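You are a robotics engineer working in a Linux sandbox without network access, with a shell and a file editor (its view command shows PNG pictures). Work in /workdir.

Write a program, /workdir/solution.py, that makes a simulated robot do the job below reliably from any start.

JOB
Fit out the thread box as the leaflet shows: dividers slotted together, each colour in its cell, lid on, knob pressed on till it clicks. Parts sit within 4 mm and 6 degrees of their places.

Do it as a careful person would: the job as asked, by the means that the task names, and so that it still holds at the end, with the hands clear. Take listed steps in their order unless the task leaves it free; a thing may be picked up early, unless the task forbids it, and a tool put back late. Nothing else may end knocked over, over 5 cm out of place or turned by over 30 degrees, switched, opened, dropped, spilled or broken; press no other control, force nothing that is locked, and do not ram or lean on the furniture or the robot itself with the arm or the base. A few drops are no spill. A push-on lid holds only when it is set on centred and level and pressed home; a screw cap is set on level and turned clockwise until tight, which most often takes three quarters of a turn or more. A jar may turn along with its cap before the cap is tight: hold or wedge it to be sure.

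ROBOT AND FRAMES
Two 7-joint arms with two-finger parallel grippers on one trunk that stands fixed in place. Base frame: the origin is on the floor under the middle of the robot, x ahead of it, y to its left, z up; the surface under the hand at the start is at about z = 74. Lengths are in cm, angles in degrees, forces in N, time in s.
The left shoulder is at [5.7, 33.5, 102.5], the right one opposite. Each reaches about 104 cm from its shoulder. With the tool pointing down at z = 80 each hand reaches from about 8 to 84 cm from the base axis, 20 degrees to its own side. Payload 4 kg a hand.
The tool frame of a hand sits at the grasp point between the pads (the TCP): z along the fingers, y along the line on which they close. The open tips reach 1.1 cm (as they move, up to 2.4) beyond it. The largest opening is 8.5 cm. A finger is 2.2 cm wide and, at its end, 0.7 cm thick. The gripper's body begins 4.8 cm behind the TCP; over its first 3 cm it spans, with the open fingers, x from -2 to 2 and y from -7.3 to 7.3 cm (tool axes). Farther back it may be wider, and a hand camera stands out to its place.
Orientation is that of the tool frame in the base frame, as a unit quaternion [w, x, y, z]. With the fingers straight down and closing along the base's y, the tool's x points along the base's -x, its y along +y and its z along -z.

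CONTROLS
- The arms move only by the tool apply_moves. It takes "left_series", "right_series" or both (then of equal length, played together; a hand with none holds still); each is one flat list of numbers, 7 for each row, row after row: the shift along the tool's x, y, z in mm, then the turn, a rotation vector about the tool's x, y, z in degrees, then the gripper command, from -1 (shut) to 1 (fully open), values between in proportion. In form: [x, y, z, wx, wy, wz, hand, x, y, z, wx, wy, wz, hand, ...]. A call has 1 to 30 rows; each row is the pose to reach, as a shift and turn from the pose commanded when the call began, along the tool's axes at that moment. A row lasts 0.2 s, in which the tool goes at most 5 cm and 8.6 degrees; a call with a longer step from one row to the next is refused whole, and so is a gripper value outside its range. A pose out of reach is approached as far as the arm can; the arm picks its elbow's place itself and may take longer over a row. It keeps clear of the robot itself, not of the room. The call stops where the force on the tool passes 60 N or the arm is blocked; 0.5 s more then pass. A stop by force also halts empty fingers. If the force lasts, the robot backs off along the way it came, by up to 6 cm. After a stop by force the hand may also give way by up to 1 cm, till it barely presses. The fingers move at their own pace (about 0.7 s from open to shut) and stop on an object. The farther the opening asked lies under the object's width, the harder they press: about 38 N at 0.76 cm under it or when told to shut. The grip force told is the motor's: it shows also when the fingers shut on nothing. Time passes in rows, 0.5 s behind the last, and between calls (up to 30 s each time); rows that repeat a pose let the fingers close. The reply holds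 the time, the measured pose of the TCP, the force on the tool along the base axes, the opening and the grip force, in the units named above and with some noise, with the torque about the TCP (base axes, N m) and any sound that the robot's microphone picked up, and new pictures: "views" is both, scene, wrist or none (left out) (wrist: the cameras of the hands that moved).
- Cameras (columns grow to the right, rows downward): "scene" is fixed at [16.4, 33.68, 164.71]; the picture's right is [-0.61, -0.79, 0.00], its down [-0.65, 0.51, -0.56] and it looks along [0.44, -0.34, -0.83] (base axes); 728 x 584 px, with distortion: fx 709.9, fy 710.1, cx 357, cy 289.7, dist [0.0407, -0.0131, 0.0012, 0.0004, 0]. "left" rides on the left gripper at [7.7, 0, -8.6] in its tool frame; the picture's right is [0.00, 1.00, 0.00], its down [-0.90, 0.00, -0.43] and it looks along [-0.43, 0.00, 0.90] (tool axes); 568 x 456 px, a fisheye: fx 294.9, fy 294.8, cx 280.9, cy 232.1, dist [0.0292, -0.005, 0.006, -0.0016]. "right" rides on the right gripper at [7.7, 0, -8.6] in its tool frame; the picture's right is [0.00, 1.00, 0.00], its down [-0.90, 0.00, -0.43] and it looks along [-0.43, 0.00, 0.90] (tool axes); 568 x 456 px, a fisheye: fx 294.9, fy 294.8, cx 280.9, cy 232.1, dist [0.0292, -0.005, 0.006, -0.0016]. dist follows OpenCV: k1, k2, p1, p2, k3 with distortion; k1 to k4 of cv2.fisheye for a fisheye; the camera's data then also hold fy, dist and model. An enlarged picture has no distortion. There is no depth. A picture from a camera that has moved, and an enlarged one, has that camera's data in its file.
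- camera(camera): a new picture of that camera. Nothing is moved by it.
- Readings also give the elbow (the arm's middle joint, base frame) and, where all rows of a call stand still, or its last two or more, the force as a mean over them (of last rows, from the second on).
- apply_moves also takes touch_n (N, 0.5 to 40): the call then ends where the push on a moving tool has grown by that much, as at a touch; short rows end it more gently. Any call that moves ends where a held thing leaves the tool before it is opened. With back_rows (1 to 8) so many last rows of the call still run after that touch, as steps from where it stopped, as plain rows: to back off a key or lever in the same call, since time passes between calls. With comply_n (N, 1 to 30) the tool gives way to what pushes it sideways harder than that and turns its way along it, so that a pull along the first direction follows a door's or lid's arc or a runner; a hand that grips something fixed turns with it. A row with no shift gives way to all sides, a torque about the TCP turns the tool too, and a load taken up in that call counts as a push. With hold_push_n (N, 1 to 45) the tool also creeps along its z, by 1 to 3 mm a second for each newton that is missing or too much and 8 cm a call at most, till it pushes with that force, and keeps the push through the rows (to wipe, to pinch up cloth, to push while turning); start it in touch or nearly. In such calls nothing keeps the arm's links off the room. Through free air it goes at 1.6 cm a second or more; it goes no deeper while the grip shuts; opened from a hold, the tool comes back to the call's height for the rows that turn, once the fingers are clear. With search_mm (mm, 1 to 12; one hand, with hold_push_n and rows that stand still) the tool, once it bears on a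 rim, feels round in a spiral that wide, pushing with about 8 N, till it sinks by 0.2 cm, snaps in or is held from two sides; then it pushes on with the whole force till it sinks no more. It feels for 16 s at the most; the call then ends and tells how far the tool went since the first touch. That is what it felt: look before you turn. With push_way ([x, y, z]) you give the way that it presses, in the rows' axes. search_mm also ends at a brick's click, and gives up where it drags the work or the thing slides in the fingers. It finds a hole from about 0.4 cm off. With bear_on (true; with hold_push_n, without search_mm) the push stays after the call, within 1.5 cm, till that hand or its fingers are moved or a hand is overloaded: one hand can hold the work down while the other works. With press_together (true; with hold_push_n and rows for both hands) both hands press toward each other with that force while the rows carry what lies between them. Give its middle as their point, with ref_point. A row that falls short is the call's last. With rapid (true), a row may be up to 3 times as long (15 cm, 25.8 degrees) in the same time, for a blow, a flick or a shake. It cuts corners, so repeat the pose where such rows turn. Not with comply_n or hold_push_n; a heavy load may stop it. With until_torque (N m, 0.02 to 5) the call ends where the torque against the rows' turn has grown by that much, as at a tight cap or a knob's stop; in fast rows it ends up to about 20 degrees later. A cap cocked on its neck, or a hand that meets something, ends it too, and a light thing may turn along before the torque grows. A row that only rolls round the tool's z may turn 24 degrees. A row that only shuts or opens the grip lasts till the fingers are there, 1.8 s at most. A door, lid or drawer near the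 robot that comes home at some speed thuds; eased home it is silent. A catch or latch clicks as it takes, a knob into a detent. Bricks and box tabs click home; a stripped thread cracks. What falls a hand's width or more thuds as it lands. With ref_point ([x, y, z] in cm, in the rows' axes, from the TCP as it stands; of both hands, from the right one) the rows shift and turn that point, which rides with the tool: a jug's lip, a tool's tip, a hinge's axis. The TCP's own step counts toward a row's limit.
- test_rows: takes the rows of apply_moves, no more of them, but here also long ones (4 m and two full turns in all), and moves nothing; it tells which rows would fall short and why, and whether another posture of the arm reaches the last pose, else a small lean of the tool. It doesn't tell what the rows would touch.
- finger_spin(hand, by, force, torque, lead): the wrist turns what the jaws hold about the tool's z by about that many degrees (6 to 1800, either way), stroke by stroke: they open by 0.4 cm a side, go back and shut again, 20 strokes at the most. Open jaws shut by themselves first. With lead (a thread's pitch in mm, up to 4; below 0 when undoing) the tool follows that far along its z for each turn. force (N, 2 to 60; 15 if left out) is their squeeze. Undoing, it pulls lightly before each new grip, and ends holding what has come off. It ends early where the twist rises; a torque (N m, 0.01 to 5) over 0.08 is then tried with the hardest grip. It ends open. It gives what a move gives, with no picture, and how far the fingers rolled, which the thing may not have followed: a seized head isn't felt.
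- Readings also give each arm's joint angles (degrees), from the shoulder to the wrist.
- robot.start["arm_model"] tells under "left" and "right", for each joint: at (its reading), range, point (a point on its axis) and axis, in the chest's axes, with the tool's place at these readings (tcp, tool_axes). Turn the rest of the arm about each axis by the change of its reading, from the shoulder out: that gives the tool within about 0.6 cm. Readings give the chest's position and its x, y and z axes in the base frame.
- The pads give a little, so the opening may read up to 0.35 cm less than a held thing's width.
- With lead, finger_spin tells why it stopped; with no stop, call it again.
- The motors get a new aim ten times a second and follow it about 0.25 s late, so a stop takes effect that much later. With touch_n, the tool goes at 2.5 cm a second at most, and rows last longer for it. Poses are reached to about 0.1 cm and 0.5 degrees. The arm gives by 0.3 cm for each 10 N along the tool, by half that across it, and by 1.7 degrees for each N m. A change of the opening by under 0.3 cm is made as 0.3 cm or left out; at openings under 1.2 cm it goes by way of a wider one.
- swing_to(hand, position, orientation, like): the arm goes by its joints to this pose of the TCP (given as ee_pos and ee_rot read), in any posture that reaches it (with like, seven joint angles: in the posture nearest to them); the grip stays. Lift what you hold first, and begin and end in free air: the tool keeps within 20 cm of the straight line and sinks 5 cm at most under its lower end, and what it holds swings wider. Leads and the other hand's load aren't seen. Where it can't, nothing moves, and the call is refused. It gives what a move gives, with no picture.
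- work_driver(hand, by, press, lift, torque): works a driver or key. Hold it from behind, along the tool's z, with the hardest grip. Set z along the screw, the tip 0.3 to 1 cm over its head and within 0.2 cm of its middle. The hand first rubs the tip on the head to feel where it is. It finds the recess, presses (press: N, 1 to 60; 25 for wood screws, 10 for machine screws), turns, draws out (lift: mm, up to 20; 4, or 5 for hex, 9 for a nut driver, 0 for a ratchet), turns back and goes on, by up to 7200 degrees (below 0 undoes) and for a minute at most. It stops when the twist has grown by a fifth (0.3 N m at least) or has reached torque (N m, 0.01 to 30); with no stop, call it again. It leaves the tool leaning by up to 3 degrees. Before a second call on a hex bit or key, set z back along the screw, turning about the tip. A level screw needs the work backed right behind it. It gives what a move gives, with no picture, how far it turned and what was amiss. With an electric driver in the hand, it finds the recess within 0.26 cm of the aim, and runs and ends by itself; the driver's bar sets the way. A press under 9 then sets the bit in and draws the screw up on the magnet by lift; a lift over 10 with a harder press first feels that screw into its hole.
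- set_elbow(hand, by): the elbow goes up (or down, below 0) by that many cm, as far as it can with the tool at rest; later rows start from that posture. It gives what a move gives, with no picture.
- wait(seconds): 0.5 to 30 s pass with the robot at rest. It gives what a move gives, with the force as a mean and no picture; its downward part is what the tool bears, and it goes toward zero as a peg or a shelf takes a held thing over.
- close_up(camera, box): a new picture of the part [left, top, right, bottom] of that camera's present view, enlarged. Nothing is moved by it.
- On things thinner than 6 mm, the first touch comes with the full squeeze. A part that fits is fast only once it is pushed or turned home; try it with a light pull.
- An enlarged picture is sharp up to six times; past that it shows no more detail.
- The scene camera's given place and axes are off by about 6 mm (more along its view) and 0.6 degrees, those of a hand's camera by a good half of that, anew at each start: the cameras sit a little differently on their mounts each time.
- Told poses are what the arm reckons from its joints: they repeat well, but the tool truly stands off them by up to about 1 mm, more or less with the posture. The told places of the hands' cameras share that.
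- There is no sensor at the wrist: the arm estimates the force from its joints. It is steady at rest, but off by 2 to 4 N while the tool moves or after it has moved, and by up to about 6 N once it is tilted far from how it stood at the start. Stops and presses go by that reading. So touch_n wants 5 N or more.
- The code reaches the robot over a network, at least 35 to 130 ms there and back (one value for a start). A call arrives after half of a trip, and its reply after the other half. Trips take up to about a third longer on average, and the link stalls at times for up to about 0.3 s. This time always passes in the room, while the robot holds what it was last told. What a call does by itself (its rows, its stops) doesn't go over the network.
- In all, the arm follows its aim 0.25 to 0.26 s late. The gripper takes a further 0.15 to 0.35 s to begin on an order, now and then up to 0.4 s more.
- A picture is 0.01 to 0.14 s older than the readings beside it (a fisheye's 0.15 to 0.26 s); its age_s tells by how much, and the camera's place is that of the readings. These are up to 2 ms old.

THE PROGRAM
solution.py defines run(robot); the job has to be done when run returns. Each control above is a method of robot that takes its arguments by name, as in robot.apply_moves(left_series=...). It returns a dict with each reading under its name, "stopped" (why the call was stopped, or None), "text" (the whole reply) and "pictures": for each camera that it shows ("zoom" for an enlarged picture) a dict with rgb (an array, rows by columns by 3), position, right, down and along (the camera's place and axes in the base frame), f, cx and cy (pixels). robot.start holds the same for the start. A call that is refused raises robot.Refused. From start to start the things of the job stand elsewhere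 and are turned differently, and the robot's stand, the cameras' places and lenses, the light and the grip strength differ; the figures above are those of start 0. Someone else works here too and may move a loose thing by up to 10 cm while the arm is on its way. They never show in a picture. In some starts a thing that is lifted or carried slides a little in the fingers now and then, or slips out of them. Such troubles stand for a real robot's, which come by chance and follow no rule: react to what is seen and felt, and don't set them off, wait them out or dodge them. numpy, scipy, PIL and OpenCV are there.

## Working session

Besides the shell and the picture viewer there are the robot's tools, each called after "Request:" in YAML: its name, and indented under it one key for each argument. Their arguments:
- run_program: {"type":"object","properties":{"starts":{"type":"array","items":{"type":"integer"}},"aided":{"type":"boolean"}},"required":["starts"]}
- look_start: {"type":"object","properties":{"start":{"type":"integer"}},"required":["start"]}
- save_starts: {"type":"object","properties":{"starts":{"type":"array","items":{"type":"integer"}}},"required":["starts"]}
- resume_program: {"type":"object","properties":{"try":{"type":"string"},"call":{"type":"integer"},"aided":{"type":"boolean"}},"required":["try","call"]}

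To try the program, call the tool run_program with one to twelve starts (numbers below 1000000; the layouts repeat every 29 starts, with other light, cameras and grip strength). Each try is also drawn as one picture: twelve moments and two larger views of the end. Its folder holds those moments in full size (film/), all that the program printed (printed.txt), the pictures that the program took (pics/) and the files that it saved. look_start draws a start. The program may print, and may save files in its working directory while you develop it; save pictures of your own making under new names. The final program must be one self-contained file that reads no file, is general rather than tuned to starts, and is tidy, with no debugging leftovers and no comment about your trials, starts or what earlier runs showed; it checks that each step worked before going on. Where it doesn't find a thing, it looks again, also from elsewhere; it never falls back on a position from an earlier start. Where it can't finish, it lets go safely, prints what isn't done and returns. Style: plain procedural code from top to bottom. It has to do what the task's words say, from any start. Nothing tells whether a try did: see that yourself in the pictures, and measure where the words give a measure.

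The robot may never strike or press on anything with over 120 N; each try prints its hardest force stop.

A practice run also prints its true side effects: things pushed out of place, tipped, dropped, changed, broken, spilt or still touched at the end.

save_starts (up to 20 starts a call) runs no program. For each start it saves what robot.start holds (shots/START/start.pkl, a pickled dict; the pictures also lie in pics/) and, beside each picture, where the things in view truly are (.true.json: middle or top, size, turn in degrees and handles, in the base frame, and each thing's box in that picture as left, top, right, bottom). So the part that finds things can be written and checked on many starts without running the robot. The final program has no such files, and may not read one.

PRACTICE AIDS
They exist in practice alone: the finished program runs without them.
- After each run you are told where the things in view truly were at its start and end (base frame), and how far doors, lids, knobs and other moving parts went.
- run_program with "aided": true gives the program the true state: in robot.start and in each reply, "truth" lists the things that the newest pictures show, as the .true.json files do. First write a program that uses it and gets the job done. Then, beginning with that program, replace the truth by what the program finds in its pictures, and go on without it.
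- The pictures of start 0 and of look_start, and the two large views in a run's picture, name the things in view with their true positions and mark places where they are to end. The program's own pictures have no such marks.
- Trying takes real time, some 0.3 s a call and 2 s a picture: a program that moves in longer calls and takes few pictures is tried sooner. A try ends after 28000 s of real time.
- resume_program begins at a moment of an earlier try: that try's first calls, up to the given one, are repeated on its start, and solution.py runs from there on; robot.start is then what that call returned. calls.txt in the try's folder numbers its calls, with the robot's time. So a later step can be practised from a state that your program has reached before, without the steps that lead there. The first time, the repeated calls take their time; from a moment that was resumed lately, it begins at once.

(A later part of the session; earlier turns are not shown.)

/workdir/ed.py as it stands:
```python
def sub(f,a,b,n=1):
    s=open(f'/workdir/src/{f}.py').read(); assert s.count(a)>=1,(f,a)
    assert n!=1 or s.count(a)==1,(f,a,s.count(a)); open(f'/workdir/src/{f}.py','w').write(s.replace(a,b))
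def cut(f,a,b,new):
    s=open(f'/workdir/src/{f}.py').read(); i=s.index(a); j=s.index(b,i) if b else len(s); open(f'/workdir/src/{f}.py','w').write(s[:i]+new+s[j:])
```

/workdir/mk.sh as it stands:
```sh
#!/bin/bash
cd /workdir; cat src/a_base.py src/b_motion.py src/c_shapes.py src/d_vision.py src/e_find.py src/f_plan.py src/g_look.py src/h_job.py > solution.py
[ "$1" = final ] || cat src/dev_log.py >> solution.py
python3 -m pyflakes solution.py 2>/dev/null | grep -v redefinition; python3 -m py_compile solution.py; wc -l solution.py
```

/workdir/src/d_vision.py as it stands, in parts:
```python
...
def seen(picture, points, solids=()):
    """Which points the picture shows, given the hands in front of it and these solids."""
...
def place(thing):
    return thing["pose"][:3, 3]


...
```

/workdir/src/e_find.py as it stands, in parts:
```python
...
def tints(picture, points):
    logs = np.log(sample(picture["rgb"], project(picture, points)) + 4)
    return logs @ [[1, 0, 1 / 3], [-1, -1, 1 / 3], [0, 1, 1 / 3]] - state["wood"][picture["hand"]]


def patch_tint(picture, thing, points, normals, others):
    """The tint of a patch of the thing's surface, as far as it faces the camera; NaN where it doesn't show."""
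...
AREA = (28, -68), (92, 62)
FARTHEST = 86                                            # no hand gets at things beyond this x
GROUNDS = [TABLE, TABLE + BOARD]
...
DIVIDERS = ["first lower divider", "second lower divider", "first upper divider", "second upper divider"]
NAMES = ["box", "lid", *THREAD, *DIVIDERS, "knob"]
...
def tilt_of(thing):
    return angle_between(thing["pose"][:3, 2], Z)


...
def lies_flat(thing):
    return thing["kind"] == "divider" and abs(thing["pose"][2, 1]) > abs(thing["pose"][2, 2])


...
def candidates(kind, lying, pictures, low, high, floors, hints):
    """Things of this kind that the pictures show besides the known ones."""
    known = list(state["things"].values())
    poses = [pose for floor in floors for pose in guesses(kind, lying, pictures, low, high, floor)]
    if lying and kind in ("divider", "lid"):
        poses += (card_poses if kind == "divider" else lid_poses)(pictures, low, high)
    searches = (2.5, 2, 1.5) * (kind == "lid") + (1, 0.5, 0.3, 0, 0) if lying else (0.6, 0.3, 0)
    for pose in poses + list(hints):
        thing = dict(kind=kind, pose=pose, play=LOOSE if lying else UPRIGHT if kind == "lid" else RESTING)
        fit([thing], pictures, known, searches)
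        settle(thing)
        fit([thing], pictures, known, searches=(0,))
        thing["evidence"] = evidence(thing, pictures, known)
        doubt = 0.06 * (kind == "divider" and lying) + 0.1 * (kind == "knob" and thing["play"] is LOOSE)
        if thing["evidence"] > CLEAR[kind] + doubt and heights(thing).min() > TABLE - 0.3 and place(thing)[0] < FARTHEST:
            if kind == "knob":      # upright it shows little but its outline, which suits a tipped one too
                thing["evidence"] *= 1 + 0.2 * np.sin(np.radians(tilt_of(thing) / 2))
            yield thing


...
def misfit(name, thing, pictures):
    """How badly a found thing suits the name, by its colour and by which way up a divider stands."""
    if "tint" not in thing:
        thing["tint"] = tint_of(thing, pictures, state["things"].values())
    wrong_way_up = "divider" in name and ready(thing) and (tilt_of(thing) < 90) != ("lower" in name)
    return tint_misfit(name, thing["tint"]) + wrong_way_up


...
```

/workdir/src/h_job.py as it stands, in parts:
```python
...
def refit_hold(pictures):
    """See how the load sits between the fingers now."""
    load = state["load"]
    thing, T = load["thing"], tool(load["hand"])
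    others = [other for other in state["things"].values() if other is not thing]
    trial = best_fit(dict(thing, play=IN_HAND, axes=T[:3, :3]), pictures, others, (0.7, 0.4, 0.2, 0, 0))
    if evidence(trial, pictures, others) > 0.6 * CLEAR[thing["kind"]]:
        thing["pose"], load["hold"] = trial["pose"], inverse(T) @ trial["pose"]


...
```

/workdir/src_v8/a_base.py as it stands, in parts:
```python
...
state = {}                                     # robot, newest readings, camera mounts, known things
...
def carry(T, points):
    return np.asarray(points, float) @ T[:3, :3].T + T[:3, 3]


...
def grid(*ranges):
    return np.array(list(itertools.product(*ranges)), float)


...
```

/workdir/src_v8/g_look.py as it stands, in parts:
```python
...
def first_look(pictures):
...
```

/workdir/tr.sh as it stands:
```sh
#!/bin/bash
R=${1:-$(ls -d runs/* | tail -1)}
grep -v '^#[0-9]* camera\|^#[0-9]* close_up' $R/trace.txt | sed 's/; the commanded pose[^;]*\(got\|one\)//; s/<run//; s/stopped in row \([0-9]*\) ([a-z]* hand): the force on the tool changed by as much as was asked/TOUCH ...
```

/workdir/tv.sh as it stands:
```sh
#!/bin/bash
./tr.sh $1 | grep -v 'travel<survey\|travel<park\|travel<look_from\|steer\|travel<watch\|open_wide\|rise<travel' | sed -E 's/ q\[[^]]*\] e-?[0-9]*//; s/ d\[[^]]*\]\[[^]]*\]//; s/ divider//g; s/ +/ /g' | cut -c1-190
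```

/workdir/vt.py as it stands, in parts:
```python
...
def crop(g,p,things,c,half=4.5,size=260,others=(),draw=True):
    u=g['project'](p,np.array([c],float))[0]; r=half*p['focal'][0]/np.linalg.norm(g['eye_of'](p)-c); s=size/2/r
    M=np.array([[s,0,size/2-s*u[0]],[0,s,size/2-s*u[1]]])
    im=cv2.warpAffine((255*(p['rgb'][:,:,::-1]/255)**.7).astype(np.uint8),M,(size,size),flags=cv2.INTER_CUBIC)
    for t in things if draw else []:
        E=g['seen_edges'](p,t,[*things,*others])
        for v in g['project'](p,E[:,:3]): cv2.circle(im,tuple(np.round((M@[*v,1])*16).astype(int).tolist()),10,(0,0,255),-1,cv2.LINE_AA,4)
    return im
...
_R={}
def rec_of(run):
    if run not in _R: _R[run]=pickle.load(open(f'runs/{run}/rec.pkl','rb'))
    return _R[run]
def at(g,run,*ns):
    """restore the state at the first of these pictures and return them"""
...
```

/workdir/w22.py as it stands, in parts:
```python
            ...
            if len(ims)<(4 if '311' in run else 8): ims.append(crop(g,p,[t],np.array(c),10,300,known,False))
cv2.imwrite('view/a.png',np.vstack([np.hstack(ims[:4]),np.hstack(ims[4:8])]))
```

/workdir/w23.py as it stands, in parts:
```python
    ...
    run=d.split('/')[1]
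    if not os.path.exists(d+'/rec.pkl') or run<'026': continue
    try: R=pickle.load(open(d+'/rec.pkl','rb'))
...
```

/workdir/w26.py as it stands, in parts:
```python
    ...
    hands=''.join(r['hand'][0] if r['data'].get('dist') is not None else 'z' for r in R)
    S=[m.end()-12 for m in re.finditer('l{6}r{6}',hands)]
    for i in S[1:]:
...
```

```bash
cd /workdir && python3 - <<'E'
from ed import *
sub('e_find',''' and place(thing)[0] < FARTHEST:''',''':''')
sub('e_find','''FARTHEST = 86  ''','''FARTHEST = 88  ''')
E
cat > w27.py <<'E'
from w14 import *
import sys,re
def relaxed(t,P,known):
    faces = grid([-7, -6, -5, -4, -1, 0, 1, 4, 5, 6, 7], [0.2, -0.2], [-0.3, 0.3]); 
    L=np.array([patch_tint(p,t,faces,np.sign(faces*Y),known) for p in P]); return L[np.isfinite(L).all(1)]
ims=[]
for run in sys.argv[1:]:
    try: R=rec_of(run)['rec']
    except Exception: continue
    hands=''.join(r['hand'][0] if r['data'].get('dist') is not None else 'z' for r in R)
    S=[m.end()-12 for m in re.finditer('l{6}r{6}',hands)]; k=0
    for i in S[1:]:
        s=pickle.loads(R[i+12]['state']) if i+12<len(R) else None
        F=[t for n,t in (s['things'].items() if s else []) if lies_flat(t)]
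        if not F or k: continue
        k=1
        N=[r['n'] for r in R[i:i+12]]; P=at(g,run,*N)
        print(run,N[0],'card',relaxed(F[0],P,[])[:,2])
for run,n,c in (('038_start308',150,(86.58,16.16,75.88)),('038_start310',368,(86.33,18.7,75.27))):
    R=rec_of(run)['rec']; i=[r['n'] for r in R].index(n); P=at(g,run,*[r['n'] for r in R[i:i+12]]); known=list(state['things'].values())
    T=[t for t in candidates('divider',True,P,np.array((70,0)),np.array((88,30)),GROUNDS,()) if np.linalg.norm(place(t)-c)<4]
    for t in T: print(run,place(t),round(tilt_of(t)),round(t['evidence'],2),relaxed(t,P,known)[:,2])
    for p in (P[0],P[2]): ims.append(crop(g,p,T[:1],np.array(c),16,300,known))
cv2.imwrite('view/a.png',np.hstack(ims))
E
export OMP_NUM_THREADS=1; python3 w27.py $(ls runs | grep -E '^03[1248]_')
```

```text
038_start309 142 card [-0.7  -0.1  -0.02 -0.95 -0.05 -0.09]
038_start310 [86.32 18.71 75.3 ] 60 0.31 [0.31 0.35 0.36 0.39 0.1  0.14]
```

View /workdir/view/a.png

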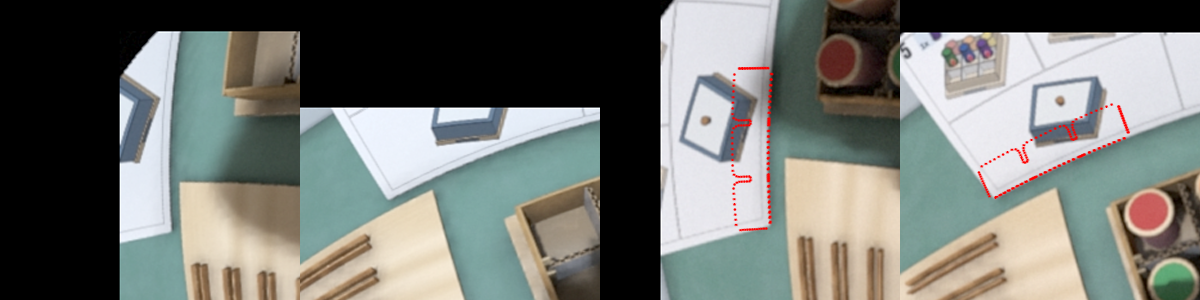

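```bash
cd /workdir && cat > w27.py <<'E'
from w14 import *
import sys,re
def relaxed(t,P,known):
    faces = grid([-7, -6, -5, -4, -1, 0, 1, 4, 5, 6, 7], [0.2, -0.2], [-0.3, 0.3]); 
    L=np.array([patch_tint(p,t,faces,np.sign(faces*Y),known) for p in P]); return L[np.isfinite(L).all(1)]
for run in sys.argv[1:]:
    try: R=rec_of(run)['rec']; ST=rec_of(run)['steps']
    except Exception: continue
    hands=''.join(r['hand'][0] if r['data'].get('dist') is not None else 'z' for r in R)
    S=[m.end()-12 for m in re.finditer('l{6}r{6}',hands)]; k=0
    for i in S[1:]:
        later=[k for k in ST if k>=R[i+11]['n']]
        if not later: continue
        s=pickle.loads(ST[min(later)])
        F=[t for n,t in s['things'].items() if t['kind']=='divider' and abs(t['pose'][2,1])>.6]
        if not F or k: continue
        k=1
        N=[r['n'] for r in R[i:i+12]]; P=at(g,run,*N); v=relaxed(F[0],P,[])[:,2]
        leaf=np.array([np.median(tints(p,q[seen(p,q)]),0)[2] for p in P for q in [grid(range(88,94),range(0,14),[74.2])] if seen(p,q).sum()>9])
        print(run,N[0],round(tilt_of(F[0])),'card',np.median(v).round(2),v.max().round(2),'leaf?',leaf)
    import vt; vt._R.clear()
E
export OMP_NUM_THREADS=1; python3 w27.py $(ls runs | grep -E '^0(2[5-9]|3[1248])_')
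```

```text
031_start178 78 89 card 0.23 0.27 leaf? [0.27 0.27 0.27 0.03 0.16]
031_start179 123 90 card 0.17 0.28 leaf? [0.27 0.28 0.15 0.18 0.15]
031_start182 102 113 card 0.24 0.34 leaf? [-0.8   0.29  0.27  0.25  0.26]
031_start189 78 128 card -0.08 0.02 leaf? [0.15 0.21 0.2  0.02 0.03]
034_start178 77 89 card 0.29 0.33 leaf? [0.33 0.33 0.33 0.06 0.19]
034_start186 50 92 card 0.14 0.23 leaf? [0.32 0.18 0.23 0.13 0.13]
034_start240 182 90 card 0.21 0.29 leaf? [0.16 0.25 0.24 0.27 0.05 0.16 0.16]
034_start243 163 89 card 0.17 0.34 leaf? [-0.04  0.26  0.23  0.25  0.08  0.18  0.17]
038_start309 78 54 card -0.02 0.01 leaf? [-0.3  -0.11 -0.09 -0.19  0.04]
038_start310 131 64 card 0.15 0.27 leaf? [-0.05  0.31  0.34  0.25  0.14  0.18  0.15]
038_start311 319 86 card 0.18 0.33 leaf? [-0.41 -0.53 -0.49 -0.43 -0.5  -0.54  0.1 ]
```

```bash
cd /workdir && cat >> w23.py <<'E'
print(sorted((round(v[4],2),v[3]) for v in V if 28<v[3]<152))
print(sorted((round(v[4],2),v[3]) for v in V if 0<v[3]<=28 or 152<=v[3]<180))
E
export OMP_NUM_THREADS=1; sed -i "s/run<'026'/run<'022'/" w23.py; python3 w23.py | tail -n 2 | sed 's/np.float64//g; s/[() ]//g'
```

```text
[0.31,113,0.34,54,0.41,118,0.42,118,0.43,117,0.43,118,0.43,118,0.43,118,0.43,120,0.44,116,0.44,118,0.44,119,0.44,119,0.44,119,0.45,117,0.45,119,0.45,119,0.45,119,0.45,119,0.45,128,0.46,116,0.46,119,0.47,63,0.47,64,0.47,115,0.47,117,0.47,119,0.48,82,0.48,91,0.48,115,0.49,49,0.49,89,0.49,92,0.5,92,0.5,128,0.51,89,0.51,95,0.51,98,0.52,89,0.53,86,0.53,105,0.54,87,0.54,87,0.54,89,0.54,89,0.54,89,0.54,89,0.54,90,0.55,83,0.55,83,0.55,86,0.55,100,0.56,87,0.56,89,0.56,105,0.57,86,0.57,87,0.57,90,0.57,91,0.58,87,0.58,89,0.58,90,0.58,91]
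[0.32,164,0.32,174,0.35,166,0.35,169,0.36,7,0.37,2,0.38,7,0.39,15,0.39,172,0.39,174,0.4,15,0.4,15,0.4,15,0.4,24,0.4,159,0.4,169,0.41,15,0.41,15,0.41,15,0.41,15,0.41,15,0.41,15,0.41,16,0.41,23,0.41,166,0.41,174,0.42,9,0.42,15,0.42,15,0.42,16,0.42,159,0.43,16,0.44,21,0.44,24,0.45,23,0.45,26,0.46,23,0.47,6,0.47,20]
```

```bash
cd /workdir && cat > w28.py <<'E'
from w14 import *
import sys,re,vt
# replay the first look and compare with the truth
for run in sys.argv[1:]:
    try: R=rec_of(run)['rec']
    except Exception: continue
    if R[0]['n']>12: continue
    P=at(g,run,*[r['n'] for r in R[:12]]); state.pop('ground',None); state['robot']=Rb
    if not P[0]['truth']: vt._R.clear(); continue
    first_look(P); s=''; worst=0
    for n in NAMES:
        t=state['things'].get(n)
        if not t: s+=' MISSING '+n; continue
        k=t['kind']; c=carry(t['pose'],(0,0,{'box':2.8,'lid':3.6}.get(k,0)))
        C=[v for p in P for v in p['truth'] if (n+' reel'==v['name'] if k=='reel' else k in v['name'] and not(k=='lid' and 'knob' in v['name']))]
        v=min(C,key=lambda v:np.linalg.norm(c-v['centre'])); d=np.linalg.norm(c-v['centre']); worst=max(worst,d)
        if d>.4 or abs(tilt_of(t)-v['tilt'])>3: s+=f" BAD {n} {c-v['centre']} t{tilt_of(t):.0f}/{v['tilt']}"
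    print(run[4:],int(run[9:])%29,f'{worst:.2f}',[round(float(misfit(n,state['things'][n],P)),2) for n in DIVIDERS if n in state['things']],s,flush=True); vt._R.clear()
E
export OMP_NUM_THREADS=1; L=($(ls runs | grep -E '^0(2[7-9]|3[0-8])_')); echo ${#L[@]}; h=$((${#L[@]}/2)); (timeout 560 python3 w28.py ${L[@]:0:$h} > s1.txt 2>&1 & timeout 560 python3 w28.py ${L[@]:$h} > s2.txt 2>&1; wait); cat s1.txt s2.txt
```

```text
44
start178 4 0.22 [0.19, 0.09, 0.08, 0.11] 
start179 5 0.17 [0.15, 0.07, 0.04, 0.12] 
start182 8 0.16 [0.09, 0.18, 0.11, 0.14] 
start186 12 0.12 [0.1, 0.07, 0.11, 0.11] 
start189 15 0.17 [0.22, 0.17, 0.07, 0.09] 
start201 27 0.45 [0.19, 0.18, 0.07, 0.03]  BAD knob [-0.08  0.44 -0.01] t0/180
start207 4 0.10 [0.22, 0.06, 0.06, 0.08] 
start208 5 0.19 [0.21, 0.17, 0.12, 0.15] 
start215 12 0.18 [0.1, 0.23, 0.08, 0.12] 
start220 17 0.17 [0.14, 0.06, 0.1, 0.12] 
start227 24 0.14 [0.21, 0.21, 0.04, 0.07] 
start229 26 0.16 [0.2, 0.06, 0.04, 0.07] 
start231 28 0.10 [0.15, 0.05, 0.06, 0.08] 
start178 4 0.27 [0.19, 0.03, 0.05, 0.08] 
start179 5 0.17 [0.18, 0.14, 0.05, 0.11] 
start186 12 0.14 [0.1, 0.09, 0.04, 0.02] 
start235 3 0.11 [0.13, 0.1, 0.14, 0.11] 
start240 8 0.23 [0.2, 0.05, 0.06, 0.1] 
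start243 11 0.14 [0.2, 0.09, 0.09, 0.1] 
start291 1 0.15 [0.12, 0.11, 0.04, 0.08] 
start292 2 0.12 [0.14, 0.08, 0.08, 0.1] 
start293 3 0.10 [0.14, 0.02, 0.06, 0.05] 
start305 15 0.09 [0.2, 0.12, 0.04, 0.01] 
start306 16 0.13 [0.2, 0.01, 0.03, 0.12]  BAD blue [-0.09 -0.01  0.1 ] t139/42
start308 18 0.12 [0.1, 0.07, 0.09, 0.09] 
start309 19 0.15 [0.19, 0.03, 0.04, 0.04] 
start310 20 0.15 [0.07, 0.15, 0.16, 0.16]  BAD blue [ 0.05 -0.02  0.04] t140/41
start311 21 0.16 [0.2, 0.03, 0.03, 0.06] 
```

```bash
cd /workdir && echo "dict(drop=DIVIDERS,only=DIVIDERS,rows=(3,12),setbacks=12,p=.6,seed=5)" > inject.txt && ./mk.sh && cp -r src src_v9
```

```text
1935 solution.py
```

Request:
run_program:
  starts: [321,322,338,340,336,326,331,333]
  aided: true

```text
start 321: the program ran to its end; ended at 457 s after 191 calls; force stops 0; side effects: none; picture: runs/039_start321/film.png
truly, at the start (base frame, cm): thread box middle [72.1, 5.7, 76.8], turned -94.0 degrees; slotted divider middle [74.9, 33.2, 76.4], turned -90.0 degrees; slotted divider middle [78.7, 33.2, 76.4], turned -90.0 degrees; slotted divider middle [82.5, 33.2, 76.4], turned -90.0 degrees; slotted divider middle [86.3, 33.2, 76.4], turned -90.0 degrees; red reel middle [60.7, 34.4, 77.5], turned -134.0 degrees; orange reel middle [68.3, 43.2, 77.5], turned -90.0 degrees; yellow reel middle [58.8, 41.9, 77.5], turned -155.0 degrees; green reel middle [64.5, -14.3, 77.5], turned -114.0 degrees; blue reel middle [63.5, 22.9, 77.5], turned 135.0 degrees; purple reel middle [59.0, -42.2, 75.7], turned 175.0 degrees; pink reel middle [68.3, 29.9, 77.5], turned -90.0 degrees; white reel middle [52.3, 26.6, 75.7], turned 96.0 degrees; black reel middle [68.3, 36.6, 77.5], turned -90.0 degrees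; window lid middle [75.0, -32.5, 78.2], turned 81.0 degrees; lid knob middle [59.3, -13.7, 75.7], turned -27.0 degrees
truly, at the end (base frame, cm): 
Setback: the first lower divider slipped out of the fingers.
The thread box is fitted out.

start 322: the program ran to its end; ended at 660 s after 268 calls; force stops 0; side effects: none; picture: runs/039_start322/film.png
truly, at the start (base frame, cm): thread box middle [70.9, 9.5, 76.8], turned 169.0 degrees; slotted divider middle [74.9, 38.2, 76.4], turned -90.0 degrees; slotted divider middle [78.7, 38.2, 76.4], turned -90.0 degrees; slotted divider middle [82.5, 38.2, 76.4], turned -90.0 degrees; slotted divider middle [86.3, 38.2, 76.4], turned -90.0 degrees; red reel middle [60.8, 41.5, 77.5], turned -90.0 degrees; orange reel middle [66.5, 49.0, 77.5], turned 35.0 degrees; yellow reel middle [59.2, 50.1, 77.5], turned -117.0 degrees; green reel middle [59.5, -34.1, 76.9], turned -112.0 degrees; blue reel middle [68.2, 26.0, 77.5], turned -52.0 degrees; purple reel middle [48.8, -30.1, 75.7], turned -88.0 degrees; pink reel middle [69.9, 38.5, 77.5], turned 171.0 degrees; white reel middle [62.1, 34.5, 77.5], turned -74.0 degrees; black reel middle [61.9, 25.9, 77.5], turned 84.0 degrees; window lid middle [74.5, -27.0, 78.2], turned -96.0 degrees; lid knob middle [60.5, -23.8, 75.7], turned 26.0 degrees
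truly, at the end (base frame, cm): thread box middle [70.4, 9.9, 76.8], turned 169.0 degrees; slotted divider middle [69.9, 7.3, 77.8], turned 169.0 degrees; slotted divider middle [70.9, 12.6, 77.8], turned -11.0 degrees; slotted divider middle [67.7, 10.5, 77.8], turned -101.0 degrees; slotted divider middle [73.1, 9.5, 77.8], turned -101.0 degrees; red reel middle [60.2, 41.5, 77.5], turned -90.0 degrees; orange reel middle [65.9, 49.0, 77.5], turned 35.0 degrees; yellow reel middle [58.6, 50.1, 77.5], turned -117.0 degrees; green reel middle [59.5, -34.1, 76.9], turned -112.0 degrees; blue reel middle [67.7, 26.0, 77.5], turned -52.0 degrees; purple reel middle [48.8, -30.1, 75.7], turned -88.0 degrees; pink reel middle [69.3, 38.5, 77.5], turned 171.0 degrees; white reel middle [61.5, 34.5, 77.5], turned -74.0 degrees; black reel middle [61.4, 25.9, 77.5], turned 84.0 degrees; window lid middle [74.5, -27.0, 78.2], turned -96.0 degrees; lid knob middle [60.5, -23.8, 75.7], turned 26.0 degrees
Setback: the first lower divider slipped out of the fingers.
Setback: the first upper divider slipped out of the fingers.
The thread box is fitted out.

start 338: the program ran to its end; ended at 687 s after 268 calls; force stops 0; side effects: none; picture: runs/039_start338/film.png
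truly, at the start (base frame, cm): thread box middle [72.0, -6.3, 76.8], turned -87.0 degrees; slotted divider middle [74.9, 23.2, 76.4], turned -90.0 degrees; slotted divider middle [78.7, 23.2, 76.4], turned -90.0 degrees; slotted divider middle [82.5, 23.2, 76.4], turned -90.0 degrees; slotted divider middle [86.3, 23.2, 76.4], turned -90.0 degrees; red reel middle [58.6, 26.3, 77.5], turned -44.0 degrees; orange reel middle [67.9, 28.6, 77.5], turned -127.0 degrees; yellow reel middle [69.7, 18.9, 77.5], turned 59.0 degrees; green reel middle [60.3, -37.3, 77.5], turned -109.0 degrees; blue reel middle [61.7, 11.7, 77.5], turned 156.0 degrees; purple reel middle [62.4, -22.9, 77.5], turned 160.0 degrees; pink reel middle [62.3, 18.4, 77.5], turned -57.0 degrees; white reel middle [52.3, 20.0, 75.7], turned -90.0 degrees; black reel middle [68.3, 12.7, 77.5], turned -107.0 degrees; window lid middle [77.6, -40.6, 78.2], turned 178.0 degrees; lid knob middle [61.9, -46.4, 75.7], turned 177.0 degrees
truly, at the end (base frame, cm): thread box middle [71.4, -5.8, 76.8], turned -87.0 degrees; slotted divider middle [74.1, -5.8, 77.8], turned -87.0 degrees; slotted divider middle [68.7, -5.9, 77.8], turned -87.0 degrees; slotted divider middle [71.5, -8.5, 77.8], turned 3.0 degrees; slotted divider middle [71.2, -3.2, 77.8], turned 2.0 degrees; red reel middle [58.6, 26.3, 77.5], turned -44.0 degrees; orange reel middle [67.8, 28.6, 77.5], turned -127.0 degrees; yellow reel middle [69.7, 18.9, 77.5], turned 59.0 degrees; green reel middle [60.3, -37.3, 77.5], turned -109.0 degrees; blue reel middle [61.7, 11.7, 77.5], turned 156.0 degrees; purple reel middle [62.4, -22.9, 77.5], turned 160.0 degrees; pink reel middle [62.3, 18.4, 77.5], turned -57.0 degrees; white reel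 middle [52.3, 20.0, 75.7], turned -90.0 degrees; black reel middle [68.3, 12.7, 77.5], turned -107.0 degrees; window lid middle [77.6, -40.6, 78.2], turned 178.0 degrees; lid knob middle [61.9, -46.4, 75.7], turned 177.0 degrees
Setback: the first upper divider slipped out of the fingers.
Setback: the fingers missed the first upper divider.
The thread box is fitted out.

start 340: the program ran to its end; ended at 1246 s after 471 calls; force stops 0; side effects: none; picture: runs/039_start340/film.png
truly, at the start (base frame, cm): thread box middle [66.0, -8.1, 76.8], turned 96.0 degrees; slotted divider middle [74.9, 23.2, 76.4], turned -90.0 degrees; slotted divider middle [78.7, 23.2, 76.4], turned -90.0 degrees; slotted divider middle [82.5, 23.2, 76.4], turned -90.0 degrees; slotted divider middle [86.3, 23.2, 76.4], turned -90.0 degrees; red reel middle [60.8, 26.6, 77.5], turned -90.0 degrees; orange reel middle [52.4, 17.5, 75.7], turned 90.0 degrees; yellow reel middle [60.8, 33.2, 77.5], turned -90.0 degrees; green reel middle [59.2, -47.8, 77.5], turned 163.0 degrees; blue reel middle [67.9, 6.2, 75.7], turned 175.0 degrees; purple reel middle [61.6, -27.0, 77.5], turned 93.0 degrees; pink reel middle [69.3, 19.2, 77.5], turned -75.0 degrees; white reel middle [62.3, 9.9, 77.5], turned -156.0 degrees; black reel middle [68.3, 26.6, 77.5], turned -90.0 degrees; window lid middle [78.2, -43.7, 78.2], turned -43.0 degrees; lid knob middle [60.6, -37.1, 75.7], turned 46.0 degrees
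truly, at the end (base frame, cm): thread box middle [65.3, -7.8, 76.8], turned 97.0 degrees; slotted divider middle [62.6, -8.0, 77.8], turned -83.0 degrees; slotted divider middle [67.9, -7.3, 77.8], turned -83.0 degrees; slotted divider middle [65.0, -5.0, 77.8], turned 7.0 degrees; slotted divider middle [65.6, -10.3, 77.8], turned -173.0 degrees; red reel middle [57.9, 26.1, 77.5], turned -90.0 degrees; orange reel middle [50.9, 17.3, 75.7], turned 90.0 degrees; yellow reel middle [57.9, 32.8, 77.5], turned -90.0 degrees; green reel middle [59.2, -47.8, 77.5], turned 163.0 degrees; blue reel middle [67.8, 5.9, 75.7], turned -180.0 degrees; purple reel middle [61.6, -27.0, 77.5], turned 93.0 degrees; pink reel middle [66.3, 18.8, 77.5], turned -75.0 degrees; white reel middle [59.4, 9.5, 77.5], turned -156.0 degrees; black reel middle [65.3, 26.1, 77.5], turned -90.0 degrees; window lid middle [78.2, -43.7, 78.2], turned -43.0 degrees; lid knob middle [60.6, -37.1, 75.7], turned 46.0 degrees
Setback: the first lower divider slipped out of the fingers.
Setback: the first upper divider slipped out of the fingers.
Setback: the second upper divider slipped out of the fingers.
Setback: no hand can get at the second upper divider.
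The thread box is fitted out.

start 336: the program ran to its end; ended at 1644 s after 666 calls; force stops 0; side effects: none; picture: runs/039_start336/film.png
truly, at the start (base frame, cm): thread box middle [68.2, 8.0, 76.8], turned -176.0 degrees; slotted divider middle [73.9, 35.8, 76.4], turned -92.0 degrees; slotted divider middle [77.7, 35.7, 76.4], turned -92.0 degrees; slotted divider middle [81.5, 35.5, 76.4], turned -92.0 degrees; slotted divider middle [85.3, 35.4, 76.4], turned -92.0 degrees; red reel middle [57.0, 39.3, 77.5], turned -57.0 degrees; orange reel middle [67.6, 46.0, 77.5], turned -92.0 degrees; yellow reel middle [61.1, 48.1, 77.5], turned 93.0 degrees; green reel middle [61.4, -25.0, 77.5], turned 173.0 degrees; blue reel middle [64.2, 32.3, 77.5], turned -109.0 degrees; purple reel middle [65.6, -17.9, 77.5], turned -76.0 degrees; pink reel middle [60.7, 25.5, 77.5], turned -74.0 degrees; white reel middle [58.0, 33.1, 77.5], turned -122.0 degrees; black reel middle [67.4, 39.4, 77.5], turned -92.0 degrees; window lid middle [80.9, -23.1, 78.2], turned -15.0 degrees; lid knob middle [55.9, -31.6, 75.1], turned -33.0 degrees
truly, at the end (base frame, cm): 
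Setback: the first lower divider slipped out of the fingers.
Setback: the first upper divider slipped out of the fingers.
Setback: the fingers met something at the first upper divider.
Setback: the fingers met something at the first upper divider.
Setback: the fingers met something at the first upper divider.
Setback: the first upper divider is no longer where it was.
Setback: the fingers met something at the first upper divider.
Setback: the first upper divider is no longer where it was.
Setback: the second upper divider slipped out of the fingers.
The thread box is fitted out.

start 326: the program ran to its end; ended at 311 s after 136 calls; force stops 0; side effects: none; picture: runs/039_start326/film.png
truly, at the start (base frame, cm): thread box middle [69.4, -4.7, 76.8], turned 100.0 degrees; slotted divider middle [69.9, 23.2, 76.4], turned -90.0 degrees; slotted divider middle [73.7, 23.2, 76.4], turned -90.0 degrees; slotted divider middle [77.5, 23.2, 76.4], turned -90.0 degrees; slotted divider middle [81.3, 23.2, 76.4], turned -90.0 degrees; red reel middle [53.9, 13.5, 77.5], turned -93.0 degrees; orange reel middle [63.3, 33.2, 77.5], turned -90.0 degrees; yellow reel middle [55.8, 33.2, 77.5], turned -90.0 degrees; green reel middle [59.8, -24.7, 77.5], turned -150.0 degrees; blue reel middle [61.7, 10.8, 77.5], turned 0.0 degrees; purple reel middle [60.0, -40.1, 77.5], turned 113.0 degrees; pink reel middle [63.3, 17.8, 77.5], turned -33.0 degrees; white reel middle [54.8, 23.5, 77.5], turned 10.0 degrees; black reel middle [61.6, 24.7, 77.5], turned 56.0 degrees; window lid middle [74.9, -38.8, 78.2], turned -170.0 degrees; lid knob middle [53.7, -48.0, 75.1], turned 164.0 degrees
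truly, at the end (base frame, cm): thread box middle [68.6, -4.0, 76.8], turned 100.0 degrees; slotted divider middle [65.9, -4.5, 77.8], turned -80.0 degrees; slotted divider middle [71.2, -3.5, 77.8], turned -80.0 degrees; slotted divider middle [68.2, -1.3, 77.8], turned 11.0 degrees; slotted divider middle [69.0, -6.6, 77.8], turned 11.0 degrees; red reel middle [53.9, 13.5, 77.5], turned -93.0 degrees; orange reel middle [63.3, 33.2, 77.5], turned -90.0 degrees; yellow reel middle [55.8, 33.2, 77.5], turned -90.0 degrees; green reel middle [59.8, -24.7, 77.5], turned -150.0 degrees; blue reel middle [61.7, 10.8, 77.5], turned 0.0 degrees; purple reel middle [60.0, -40.1, 77.5], turned 113.0 degrees; pink reel middle [63.3, 17.8, 77.5], turned -33.0 degrees; white reel middle [54.8, 23.5, 77.5], turned 10.0 degrees; black reel middle [61.6, 24.7, 77.5], turned 56.0 degrees; window lid middle [74.9, -38.8, 78.2], turned -170.0 degrees; lid knob middle [53.7, -48.0, 75.1], turned 164.0 degrees
The thread box is fitted out.

start 331: the program ran to its end; ended at 894 s after 346 calls; force stops 0; side effects: none; picture: runs/039_start331/film.png
truly, at the start (base frame, cm): thread box middle [64.7, -7.5, 76.8], turned -91.0 degrees; slotted divider middle [69.9, 23.2, 76.4], turned -90.0 degrees; slotted divider middle [73.7, 23.2, 76.4], turned -90.0 degrees; slotted divider middle [77.5, 23.2, 76.4], turned -90.0 degrees; slotted divider middle [81.3, 23.2, 76.4], turned -90.0 degrees; red reel middle [54.4, 27.8, 77.5], turned -8.0 degrees; orange reel middle [63.3, 33.2, 77.5], turned -90.0 degrees; yellow reel middle [55.0, 33.9, 77.5], turned 138.0 degrees; green reel middle [59.7, -34.6, 77.5], turned 175.0 degrees; blue reel middle [64.9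, 17.9, 77.5], turned -112.0 degrees; purple reel middle [54.3, -23.7, 77.5], turned 165.0 degrees; pink reel middle [64.2, 6.0, 76.9], turned 20.0 degrees; white reel middle [52.9, 12.3, 77.5], turned 75.0 degrees; black reel middle [55.3, 21.6, 77.5], turned 106.0 degrees; window lid middle [73.1, -34.1, 78.2], turned -90.0 degrees; lid knob middle [49.0, -49.6, 75.1], turned 161.0 degrees
truly, at the end (base frame, cm): thread box middle [64.0, -6.9, 76.8], turned -91.0 degrees; slotted divider middle [66.7, -7.0, 77.8], turned -91.0 degrees; slotted divider middle [61.3, -6.9, 77.8], turned -91.0 degrees; slotted divider middle [64.0, -9.6, 77.8], turned 179.0 degrees; slotted divider middle [64.0, -4.3, 77.8], turned -1.0 degrees; red reel middle [54.5, 27.8, 77.5], turned -8.0 degrees; orange reel middle [63.4, 33.2, 77.5], turned -90.0 degrees; yellow reel middle [55.1, 33.9, 77.5], turned 138.0 degrees; green reel middle [59.7, -34.6, 77.5], turned 175.0 degrees; blue reel middle [65.0, 17.9, 77.5], turned -112.0 degrees; purple reel middle [54.3, -23.7, 77.5], turned 165.0 degrees; pink reel middle [64.2, 6.0, 76.9], turned 20.0 degrees; white reel middle [53.0, 12.3, 77.5], turned 75.0 degrees; black reel middle [55.4, 21.6, 77.5], turned 106.0 degrees; window lid middle [73.1, -34.1, 78.2], turned -90.0 degrees; lid knob middle [49.0, -49.6, 75.1], turned 161.0 degrees
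Setback: the second lower divider slipped out of the fingers.
Setback: the first upper divider slipped out of the fingers.
Setback: the second upper divider slipped out of the fingers.
The thread box is fitted out.

start 333: the program ran to its end; ended at 825 s after 333 calls; force stops 0; side effects: none; picture: runs/039_start333/film.png
truly, at the start (base frame, cm): thread box middle [68.5, -5.4, 76.8], turned 80.0 degrees; slotted divider middle [69.9, 23.2, 76.4], turned -90.0 degrees; slotted divider middle [73.7, 23.2, 76.4], turned -90.0 degrees; slotted divider middle [77.5, 23.2, 76.4], turned -90.0 degrees; slotted divider middle [81.3, 23.2, 76.4], turned -90.0 degrees; red reel middle [46.8, 24.5, 75.7], turned -95.0 degrees; orange reel middle [62.3, 33.4, 77.5], turned -53.0 degrees; yellow reel middle [55.8, 33.2, 77.5], turned -90.0 degrees; green reel middle [60.6, -46.1, 77.5], turned 36.0 degrees; blue reel middle [62.1, 10.5, 77.5], turned 129.0 degrees; purple reel middle [55.7, -27.5, 77.5], turned -60.0 degrees; pink reel middle [63.3, 19.9, 77.5], turned -90.0 degrees; white reel middle [55.6, 15.7, 77.5], turned 41.0 degrees; black reel middle [63.3, 26.5, 77.5], turned -90.0 degrees; window lid middle [74.6, -42.3, 78.2], turned -86.0 degrees; lid knob middle [55.1, -42.9, 75.7], turned -176.0 degrees
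truly, at the end (base frame, cm): 
Setback: the second lower divider slipped out of the fingers.
Setback: the first upper divider slipped out of the fingers.
Setback: the second upper divider slipped out of the fingers.
The thread box is fitted out.
```

```bash
cd /workdir && ./tv.sh runs/039_start336 | sed -n '/INJECT first upper/,/INJECT second upper/p' | grep -v 'set_opening\|rise<\|travel<close\|STEP\|confirm' | head -70
```

```text
INJECT first upper
SETBACK the first upper slipped out of the fingers
STOCK [] missing; wall -49.5
 first upper [81.73 35.39 76.55] y-92.0 t161.3 | err[ 0.63 -0.11 0.15] y-92.0 t180 ev0.28
INSPECT 200 first upper [84.13 35.49 76.18] y88.3 t91.8 | err[-0.87 0.09 -0.22] y-92.0 t180 ev0.28
PLAN first upper left cost 11.5 final False from first upper [84.13 35.49 76.18] y88.3 t91.8 | err[-0.87 0.09 -0.22] y-92.0 t180
 refit [215] OK ev0.39 moved0.56 first upper [84.33 35.98 76.01] y88.1 t88.7 | err[-0.67 0.58 -0.39] y-92.0 t180
#216 t552 lower<close_in l n15 {'touch_n': 8} p[83.02, 28.0, 80.48] y88p-0r16 F[-2.6, 0.9, 3.1] g4.51/0 
 refit [217] OK ev0.32 moved0.74 first upper [84.87 36.48 75.95] y88.2 t81.6 | err[-0.13 1.08 -0.45] y-92.0 t180
#218 t554 lower<take l n3 {'touch_n': 8} p[83.13, 28.34, 80.23] y88p-0r21 F[-0.8, -1.4, 2.0] g4.56/0 TOUCH3 
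SETBACK the fingers met something at the first upper
STOCK [] missing; wall -49.5
 first upper [83.73 35.72 77.26] y89.4 t80.0 | err[-1.37 0.22 0.86] y-92.0 t180 ev0.28
INSPECT 248 first upper [84.2 35.39 76.56] y88.3 t79.2 | err[-0.9 -0.11 0.16] y-92.0 t180 ev0.34
PLAN first upper left cost 9.7 final False from first upper [84.2 35.39 76.56] y88.3 t79.2 | err[-0.9 -0.11 0.16] y-92.0 t180
 refit [263] OK ev0.26 moved0.48 first upper [84.27 35.7 76.19] y89.1 t83.3 | err[-0.83 0.2 -0.21] y-92.0 t180
#264 t662 lower<close_in l n12 {'touch_n': 8} p[83.35, 43.16, 81.31] y-92p-5r-14 F[-1.4, 0.0, -0.1] g4.39/0 
 refit [265] OK ev0.18 moved3.34 first upper [83.42 38.91 76.58] y90.3 t91.1 | err[-1.68 3.41 0.18] y-92.0 t180
#266 t665 lower<take l n10 {'touch_n': 8} p[82.9, 45.52, 81.41] y-91p-5r-9 F[0.4, -0.1, -0.4] g4.39/0 
#267 t666 lower<take l n8 {'touch_n': 8} p[82.81, 45.76, 80.89] y-91p-5r-8 F[0.6, -2.3, -0.4] g4.39/0 
SETBACK the fingers met something at the first upper
STOCK [] missing; wall -49.5
 first upper [83.33 35.9 77.78] y90.8 t90.1 | err[-1.77 0.4 1.38] y-92.0 t180 ev0.34
INSPECT 299 first upper [84.24 35.7 76.3 ] y88.1 t84.8 | err[-0.86 0.2 -0.1 ] y-92.0 t180 ev0.31
PLAN first upper left cost 8.5 final False from first upper [84.24 35.7 76.3 ] y88.1 t84.8 | err[-0.86 0.2 -0.1 ] y-92.0 t180
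 refit [317] OK ev0.36 moved0.69 first upper [84.38 35.08 76.04] y88.1 t87.7 | err[-0.72 -0.42 -0.36] y-92.0 t180
#318 t793 lower<close_in l n14 {'touch_n': 8} p[83.37, 27.17, 80.74] y-92p0r-9 F[0.5, 0.1, 2.3] g4.44/0 
 refit [319] OK ev0.33 moved0.36 first upper [84.42 35.21 75.71] y87.5 t90.4 | err[-0.68 -0.29 -0.69] y-92.0 t180
#320 t795 lower<take l n3 {'touch_n': 8} p[83.36, 27.23, 80.64] y-92p0r-9 F[0.5, 0.7, 5.2] g4.49/0 
SETBACK the fingers met something at the first upper
STOCK [] missing; wall -49.5
 first upper [83.68 34.67 76.84] y89.9 t93.4 | err[-1.42 -0.83 0.44] y-92.0 t180 ev0.31
INSPECT 352 first upper [84.23 34.92 76.26] y88.4 t86.9 | err[-0.87 -0.58 -0.14] y-92.0 t180 ev0.31
PLAN first upper left cost 33.6 final False from first upper [84.23 34.92 76.26] y88.4 t86.9 | err[-0.87 -0.58 -0.14] y-92.0 t180
 refit [369] OK ev0.36 moved0.42 first upper [84.34 35.1 75.9 ] y87.4 t85.3 | err[-0.76 -0.4 -0.5 ] y-92.0 t180
#370 t916 lower<close_in l n15 {'touch_n': 8} p[82.75, 27.56, 80.91] y89p-4r19 F[-0.7, -0.2, 4.1] g4.51/0 
SETBACK the first upper is no longer where it was
STOCK [] missing; wall -49.5
 first upper [83.88 35.6 76.64] y87.8 t94.5 | err[-1.22 0.1 0.24] y-92.0 t180 ev0.31
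INSPECT 400 first upper [84.24 35.62 76.45] y88.0 t92.4 | err[-0.86 0.12 0.05] y-92.0 t180 ev0.31
PLAN first upper left cost 11.8 final False from first upper [84.24 35.62 76.45] y88.0 t92.4 | err[-0.86 0.12 0.05] y-92.0 t180
 refit [415] OK ev0.31 moved1.77 first upper [83.31 34.12 76.46] y87.7 t93.8 | err[-1.79 -1.38 0.06] y-92.0 t180
#416 t1024 lower<close_in l n16 {'touch_n': 8} p[82.78, 41.28, 80.47] y-92p-9r-10 F[-1.2, 0.1, 0.1] g4.49/0 
 refit [417] OK ev0.32 moved0.98 first upper [82.52 33.6 76.22] y88.4 t93.9 | err[ 1.22 -1.9 -0.18] y-92.0 t180
#418 t1026 lower<take l n4 {'touch_n': 8} p[82.16, 41.14, 79.89] y-91p-5r-10 F[-1.5, 0.8, 3.0] g4.49/1 
#419 t1028 lower<take l n8 {'touch_n': 8} p[82.75, 41.12, 79.88] y-91p-5r-12 F[-2.2, 1.3, -0.3] g4.49/0 TOUCH5 
SETBACK the fingers met something at the first upper
STOCK [] missing; wall -49.5
 first upper [82.11 34.96 75.32] y88.2 t92.5 | err[ 0.81 -0.54 -1.08] y-92.0 t180 ev0.31
SETBACK the first upper is no longer where it was
INSPECT 451 first upper none
STOCK [] missing; wall -49.5
 first upper [81.88 35.5 76.52] y-92.2 t161.1 | err[0.58 0. 0.12] y-92.0 t180 ev0.29
INSPECT 503 first upper [81.12 35.63 76.55] y-91.7 t168.4 | err[-0.18 0.13 0.15] y-92.0 t180 ev0.28
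PLAN first upper left cost 0.7 final True from first upper [81.12 35.63 76.55] y-91.7 t168.4 | err[-0.18 0.13 0.15] y-92.0 t180
 refit [520] OK ev0.28 moved0.48 first upper [81.59 35.6 76.58] y-91.1 t167.1 | err[0.29 0.1 0.18] y-92.0 t180
 refit [522] OK ev0.22 moved2.27 first upper [81.08 33.39 76.5 ] y-90.7 t170.2 | err[-0.22 -2.11 0.1 ] y-92.0 t180
#524 t1304 lower<take l n12 {'touch_n': 8} p[80.33, 33.12, 81.21] y-91p-4r-9 F[0.1, -0.2, 0.0] g1.99/0 
#525 t1306 lower<take l n6 {'touch_n': 8} p[80.65, 33.23, 79.12] y-91p-4r-9 F[0.0, -0.1, -1.4] g1.99/0 
#528 t1313 travel<put l n11 p[64.99, 7.76, 87.05] y-86p0r0 F[-1.3, -0.4, -2.4] g0.4/29 
 refit [529, 530] OK ev0.40 moved0.04 box [67.6 7.99 76.8 ] y-176.0 t0.0 | err[ 0. -0.01 0. ] y-176.0 t0
 hold [529, 530] ev0.04>0.52 before err[ 0.09 -2.15 0.33] y-86.0 t176 after first upper [64.83 9.83 84.2 ] y-85.8 t175.8 | err[ 0.03 -0.07 0.1 ] y-86.0 t176
#531 t1315 lower<thread_in l n7 {'touch_n': 8} p[65.06, 5.87, 85.58] y-86p2r-0 F[-1.1, -0.8, -0.8] g0.4/30 
#532 t1320 thread_in<set_down l n24 {'touch_n': 14} p[64.99, 5.95, 82.94] y-86p-4r-0 F[-1.4, -2.0, 0.0] g0.4/30 
#533 t1323 lower<thread_in l n8 {'touch_n': 14} p[65.13, 5.78, 82.01] y-86p-4r-1 F[-1.5, -0.5, -0.1] g0.4/30 TOUCH8 
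#535 t1326 press_home<put l n5 p[65.03, 5.84, 85.16] y-86p-4r0 F[-0.5, -1.8, -3.0] g1.48/0 
#537 t1331 lower<press_home l n10 {'touch_n': 38} p[65.11, 5.85, 81.99] y-86p-4r0 F[-0.6, 0.3, 3.8] g0.0/23 
 refit [539, 540] OK ev0.39 moved0.32 box [67.52 8.3 76.8 ] y-176.6 t0.0 | err[0.02 0. 0. ] y-177.0 t0
 refit [539, 540] OK ev0.23 moved1.83 first upper [64.35 6.76 78.76] y-86.4 t178.7 | err[-0.55 -1.44 0.96] y-86.0 t180
PLAN second upper left cost 4.4 final True from second upper [85.14 35.6 76.4 ] y-91.8 t180.0 | err[ 0.04 0.1 -0. ] y-92.0 t180
```

```bash
cd /workdir && ./tv.sh runs/039_start340 | sed -n '/INJECT second upper/,$p' | grep -v 'rise<\|STEP\|confirm' | head -40
```

```text
INJECT second upper
#262 t668 travel<put l n4 p[82.2, 18.09, 87.06] y-75p15r-12 F[0.0, -2.1, 0.1] g1.29/0 
#263 t670 travel<put l n4 p[82.2, 18.09, 87.05] y-75p15r-12 F[0.0, -2.0, 0.1] g0.0/20 
SETBACK the second upper slipped out of the fingers
STOCK [] missing; wall -64.5
 orange [52.44 17.55 75.75] y90.1 t90.0 | err[0.04 0.05 0.05] y90.0 t90 ev0.38
 blue [67.97 6.26 75.75] y-5.1 t90.0 | err[0.07 0.06 0.05] y175.0 t90 ev0.36
 second upper [86.24 20.61 75.81] y98.6 t90.8 | err[ 0.04 0.01 -0.09] y-82.0 t90 ev0.58
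INSPECT 304 second upper [86.21 20.59 75.91] y98.7 t91.0 | err[ 0.01 -0.01 0.01] y-82.0 t90 ev0.61
PLAN none second upper
#319 t829 set_opening<draw_out l n4 p[51.15, 11.76, 100.47] y120p-30r-0 F[-2.4, -1.8, 0.2] g0.0/19 
#320 t835 travel<draw_out l n26 p[84.58, 25.6, 85.1] y-0p20r-0 F[-0.8, -0.6, -0.9] g0.0/19 
#321 t840 lower<draw_out l n23 {'touch_n': 6} p[84.63, 25.63, 78.25] y-0p20r-0 F[-1.0, -0.2, 1.1] g0.0/19 TOUCH21 
#322 t843 draw_out<plan_to_make_room l n11 {'hold_push_n': 7, 'touch_n': 18} p[81.07, 24.95, 77.88] y0p21r0 F[1.2, -1.3, 7.4] g0.0/15 
SETBACK no hand can get at the second upper
 refit [329, 331, 333] FAILED ev0.00 moved0.00 red [60.89 26.66 77.5 ] y0.0 t0.0 | err[2.99 0.56 0. ] y-90.0 t0
 refit [329, 331, 333] FAILED ev0.01 moved0.00 yellow [60.89 33.35 77.5 ] y-0.0 t0.0 | err[2.99 0.55 0. ] y-90.0 t0
 refit [329, 331, 333] FAILED ev-0.01 moved0.00 pink [69.38 19.33 77.5 ] y0.0 t0.0 | err[3.08 0.53 0. ] y-75.0 t0
 refit [329, 331, 333] FAILED ev0.01 moved0.00 white [62.41 10.03 77.5 ] y-0.0 t0.0 | err[3.01 0.53 0. ] y-156.0 t0
 refit [329, 331, 333] FAILED ev0.00 moved0.00 black [68.38 26.67 77.5 ] y-0.0 t0.0 | err[3.08 0.57 0. ] y-90.0 t0
STOCK [] missing; wall -64.5
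 orange [51.36 17.36 75.75] y90.4 t90.0 | err[0.46 0.06 0.05] y90.0 t90 ev0.38
 blue [67.77 5.9 75.75] y-0.4 t90.0 | err[-0.03 0. 0.05] y-180.0 t90 ev0.36
 second upper [82.92 20.15 76.01] y97.6 t106.0 | err[0.02 0.05 0.01] y-83.0 t106 ev0.61
INSPECT 421 second upper [82.92 20.17 75.98] y97.6 t105.0 | err[ 0.02 0.07 -0.02] y-83.0 t106 ev0.59
PLAN second upper left cost 1.5 final False from second upper [82.92 20.17 75.98] y97.6 t105.0 | err[ 0.02 0.07 -0.02] y-83.0 t106
#434 t1166 set_opening<take l n4 p[78.39, 2.48, 89.46] y30p45r0 F[-2.2, -2.3, -2.0] g4.45/0 
#435 t1170 travel<close_in l n17 p[82.85, 14.86, 85.76] y99p-2r22 F[-2.9, -3.9, -0.8] g4.45/0 
 refit [436] OK ev0.57 moved0.06 second upper [82.93 20.13 76.02] y97.5 t106.8 | err[0.03 0.03 0.02] y-83.0 t106
#437 t1174 lower<close_in l n16 {'touch_n': 8} p[81.79, 14.81, 80.3] y99p-3r24 F[-4.3, -1.8, 0.1] g4.45/0 
 refit [438] OK ev0.57 moved0.07 second upper [82.91 20.19 76. ] y97.6 t106.6 | err[0.01 0.09 0. ] y-83.0 t106
#439 t1175 lower<take l n1 {'touch_n': 8} p[81.88, 14.83, 80.06] y99p-2r24 F[-3.6, -1.8, -0.2] g4.45/0 
#440 t1177 lower<take l n7 {'touch_n': 8} p[82.92, 14.95, 77.85] y98p-2r24 F[-3.6, -3.3, 0.4] g4.45/0 
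#441 t1179 set_opening<take l n4 p[82.9, 14.94, 77.85] y98p-2r24 F[-3.7, -3.3, 0.2] g3.61/5 
#443 t1186 travel<hand_over r n26 p[44.0, -30.96, 101.99] y0p-0r-0 F[0.8, 0.9, 1.9] g8.51/0 
#444 t1189 set_opening<hand_over r n4 p[44.0, -30.97, 102.01] y0p-0r-0 F[0.8, 0.9, 1.8] g3.05/0 
#445 t1194 travel<hand_over l n21 p[46.64, 2.23, 92.51] y21p-0r37 F[-1.3, -3.5, -0.3] g3.61/6 
#446 t1197 travel<hand_over r n15 p[57.11, -10.71, 92.5] y19p-1r-60 F[-1.4, 1.8, 1.0] g3.05/0 
 hold [447, 448] ev0.21>0.45 before err[ 0.11 -0.05 0.04] y-160.0 t121 after second upper [51.92 3.07 91.07] y20.3 t120.6 | err[0.02 0.07 0.07] y-160.0 t121
#449 t1199 hand_over<work r n6 p[53.94, -2.25, 94.5] y19p-1r-60 F[-0.3, 3.4, -1.0] g3.05/0 
```

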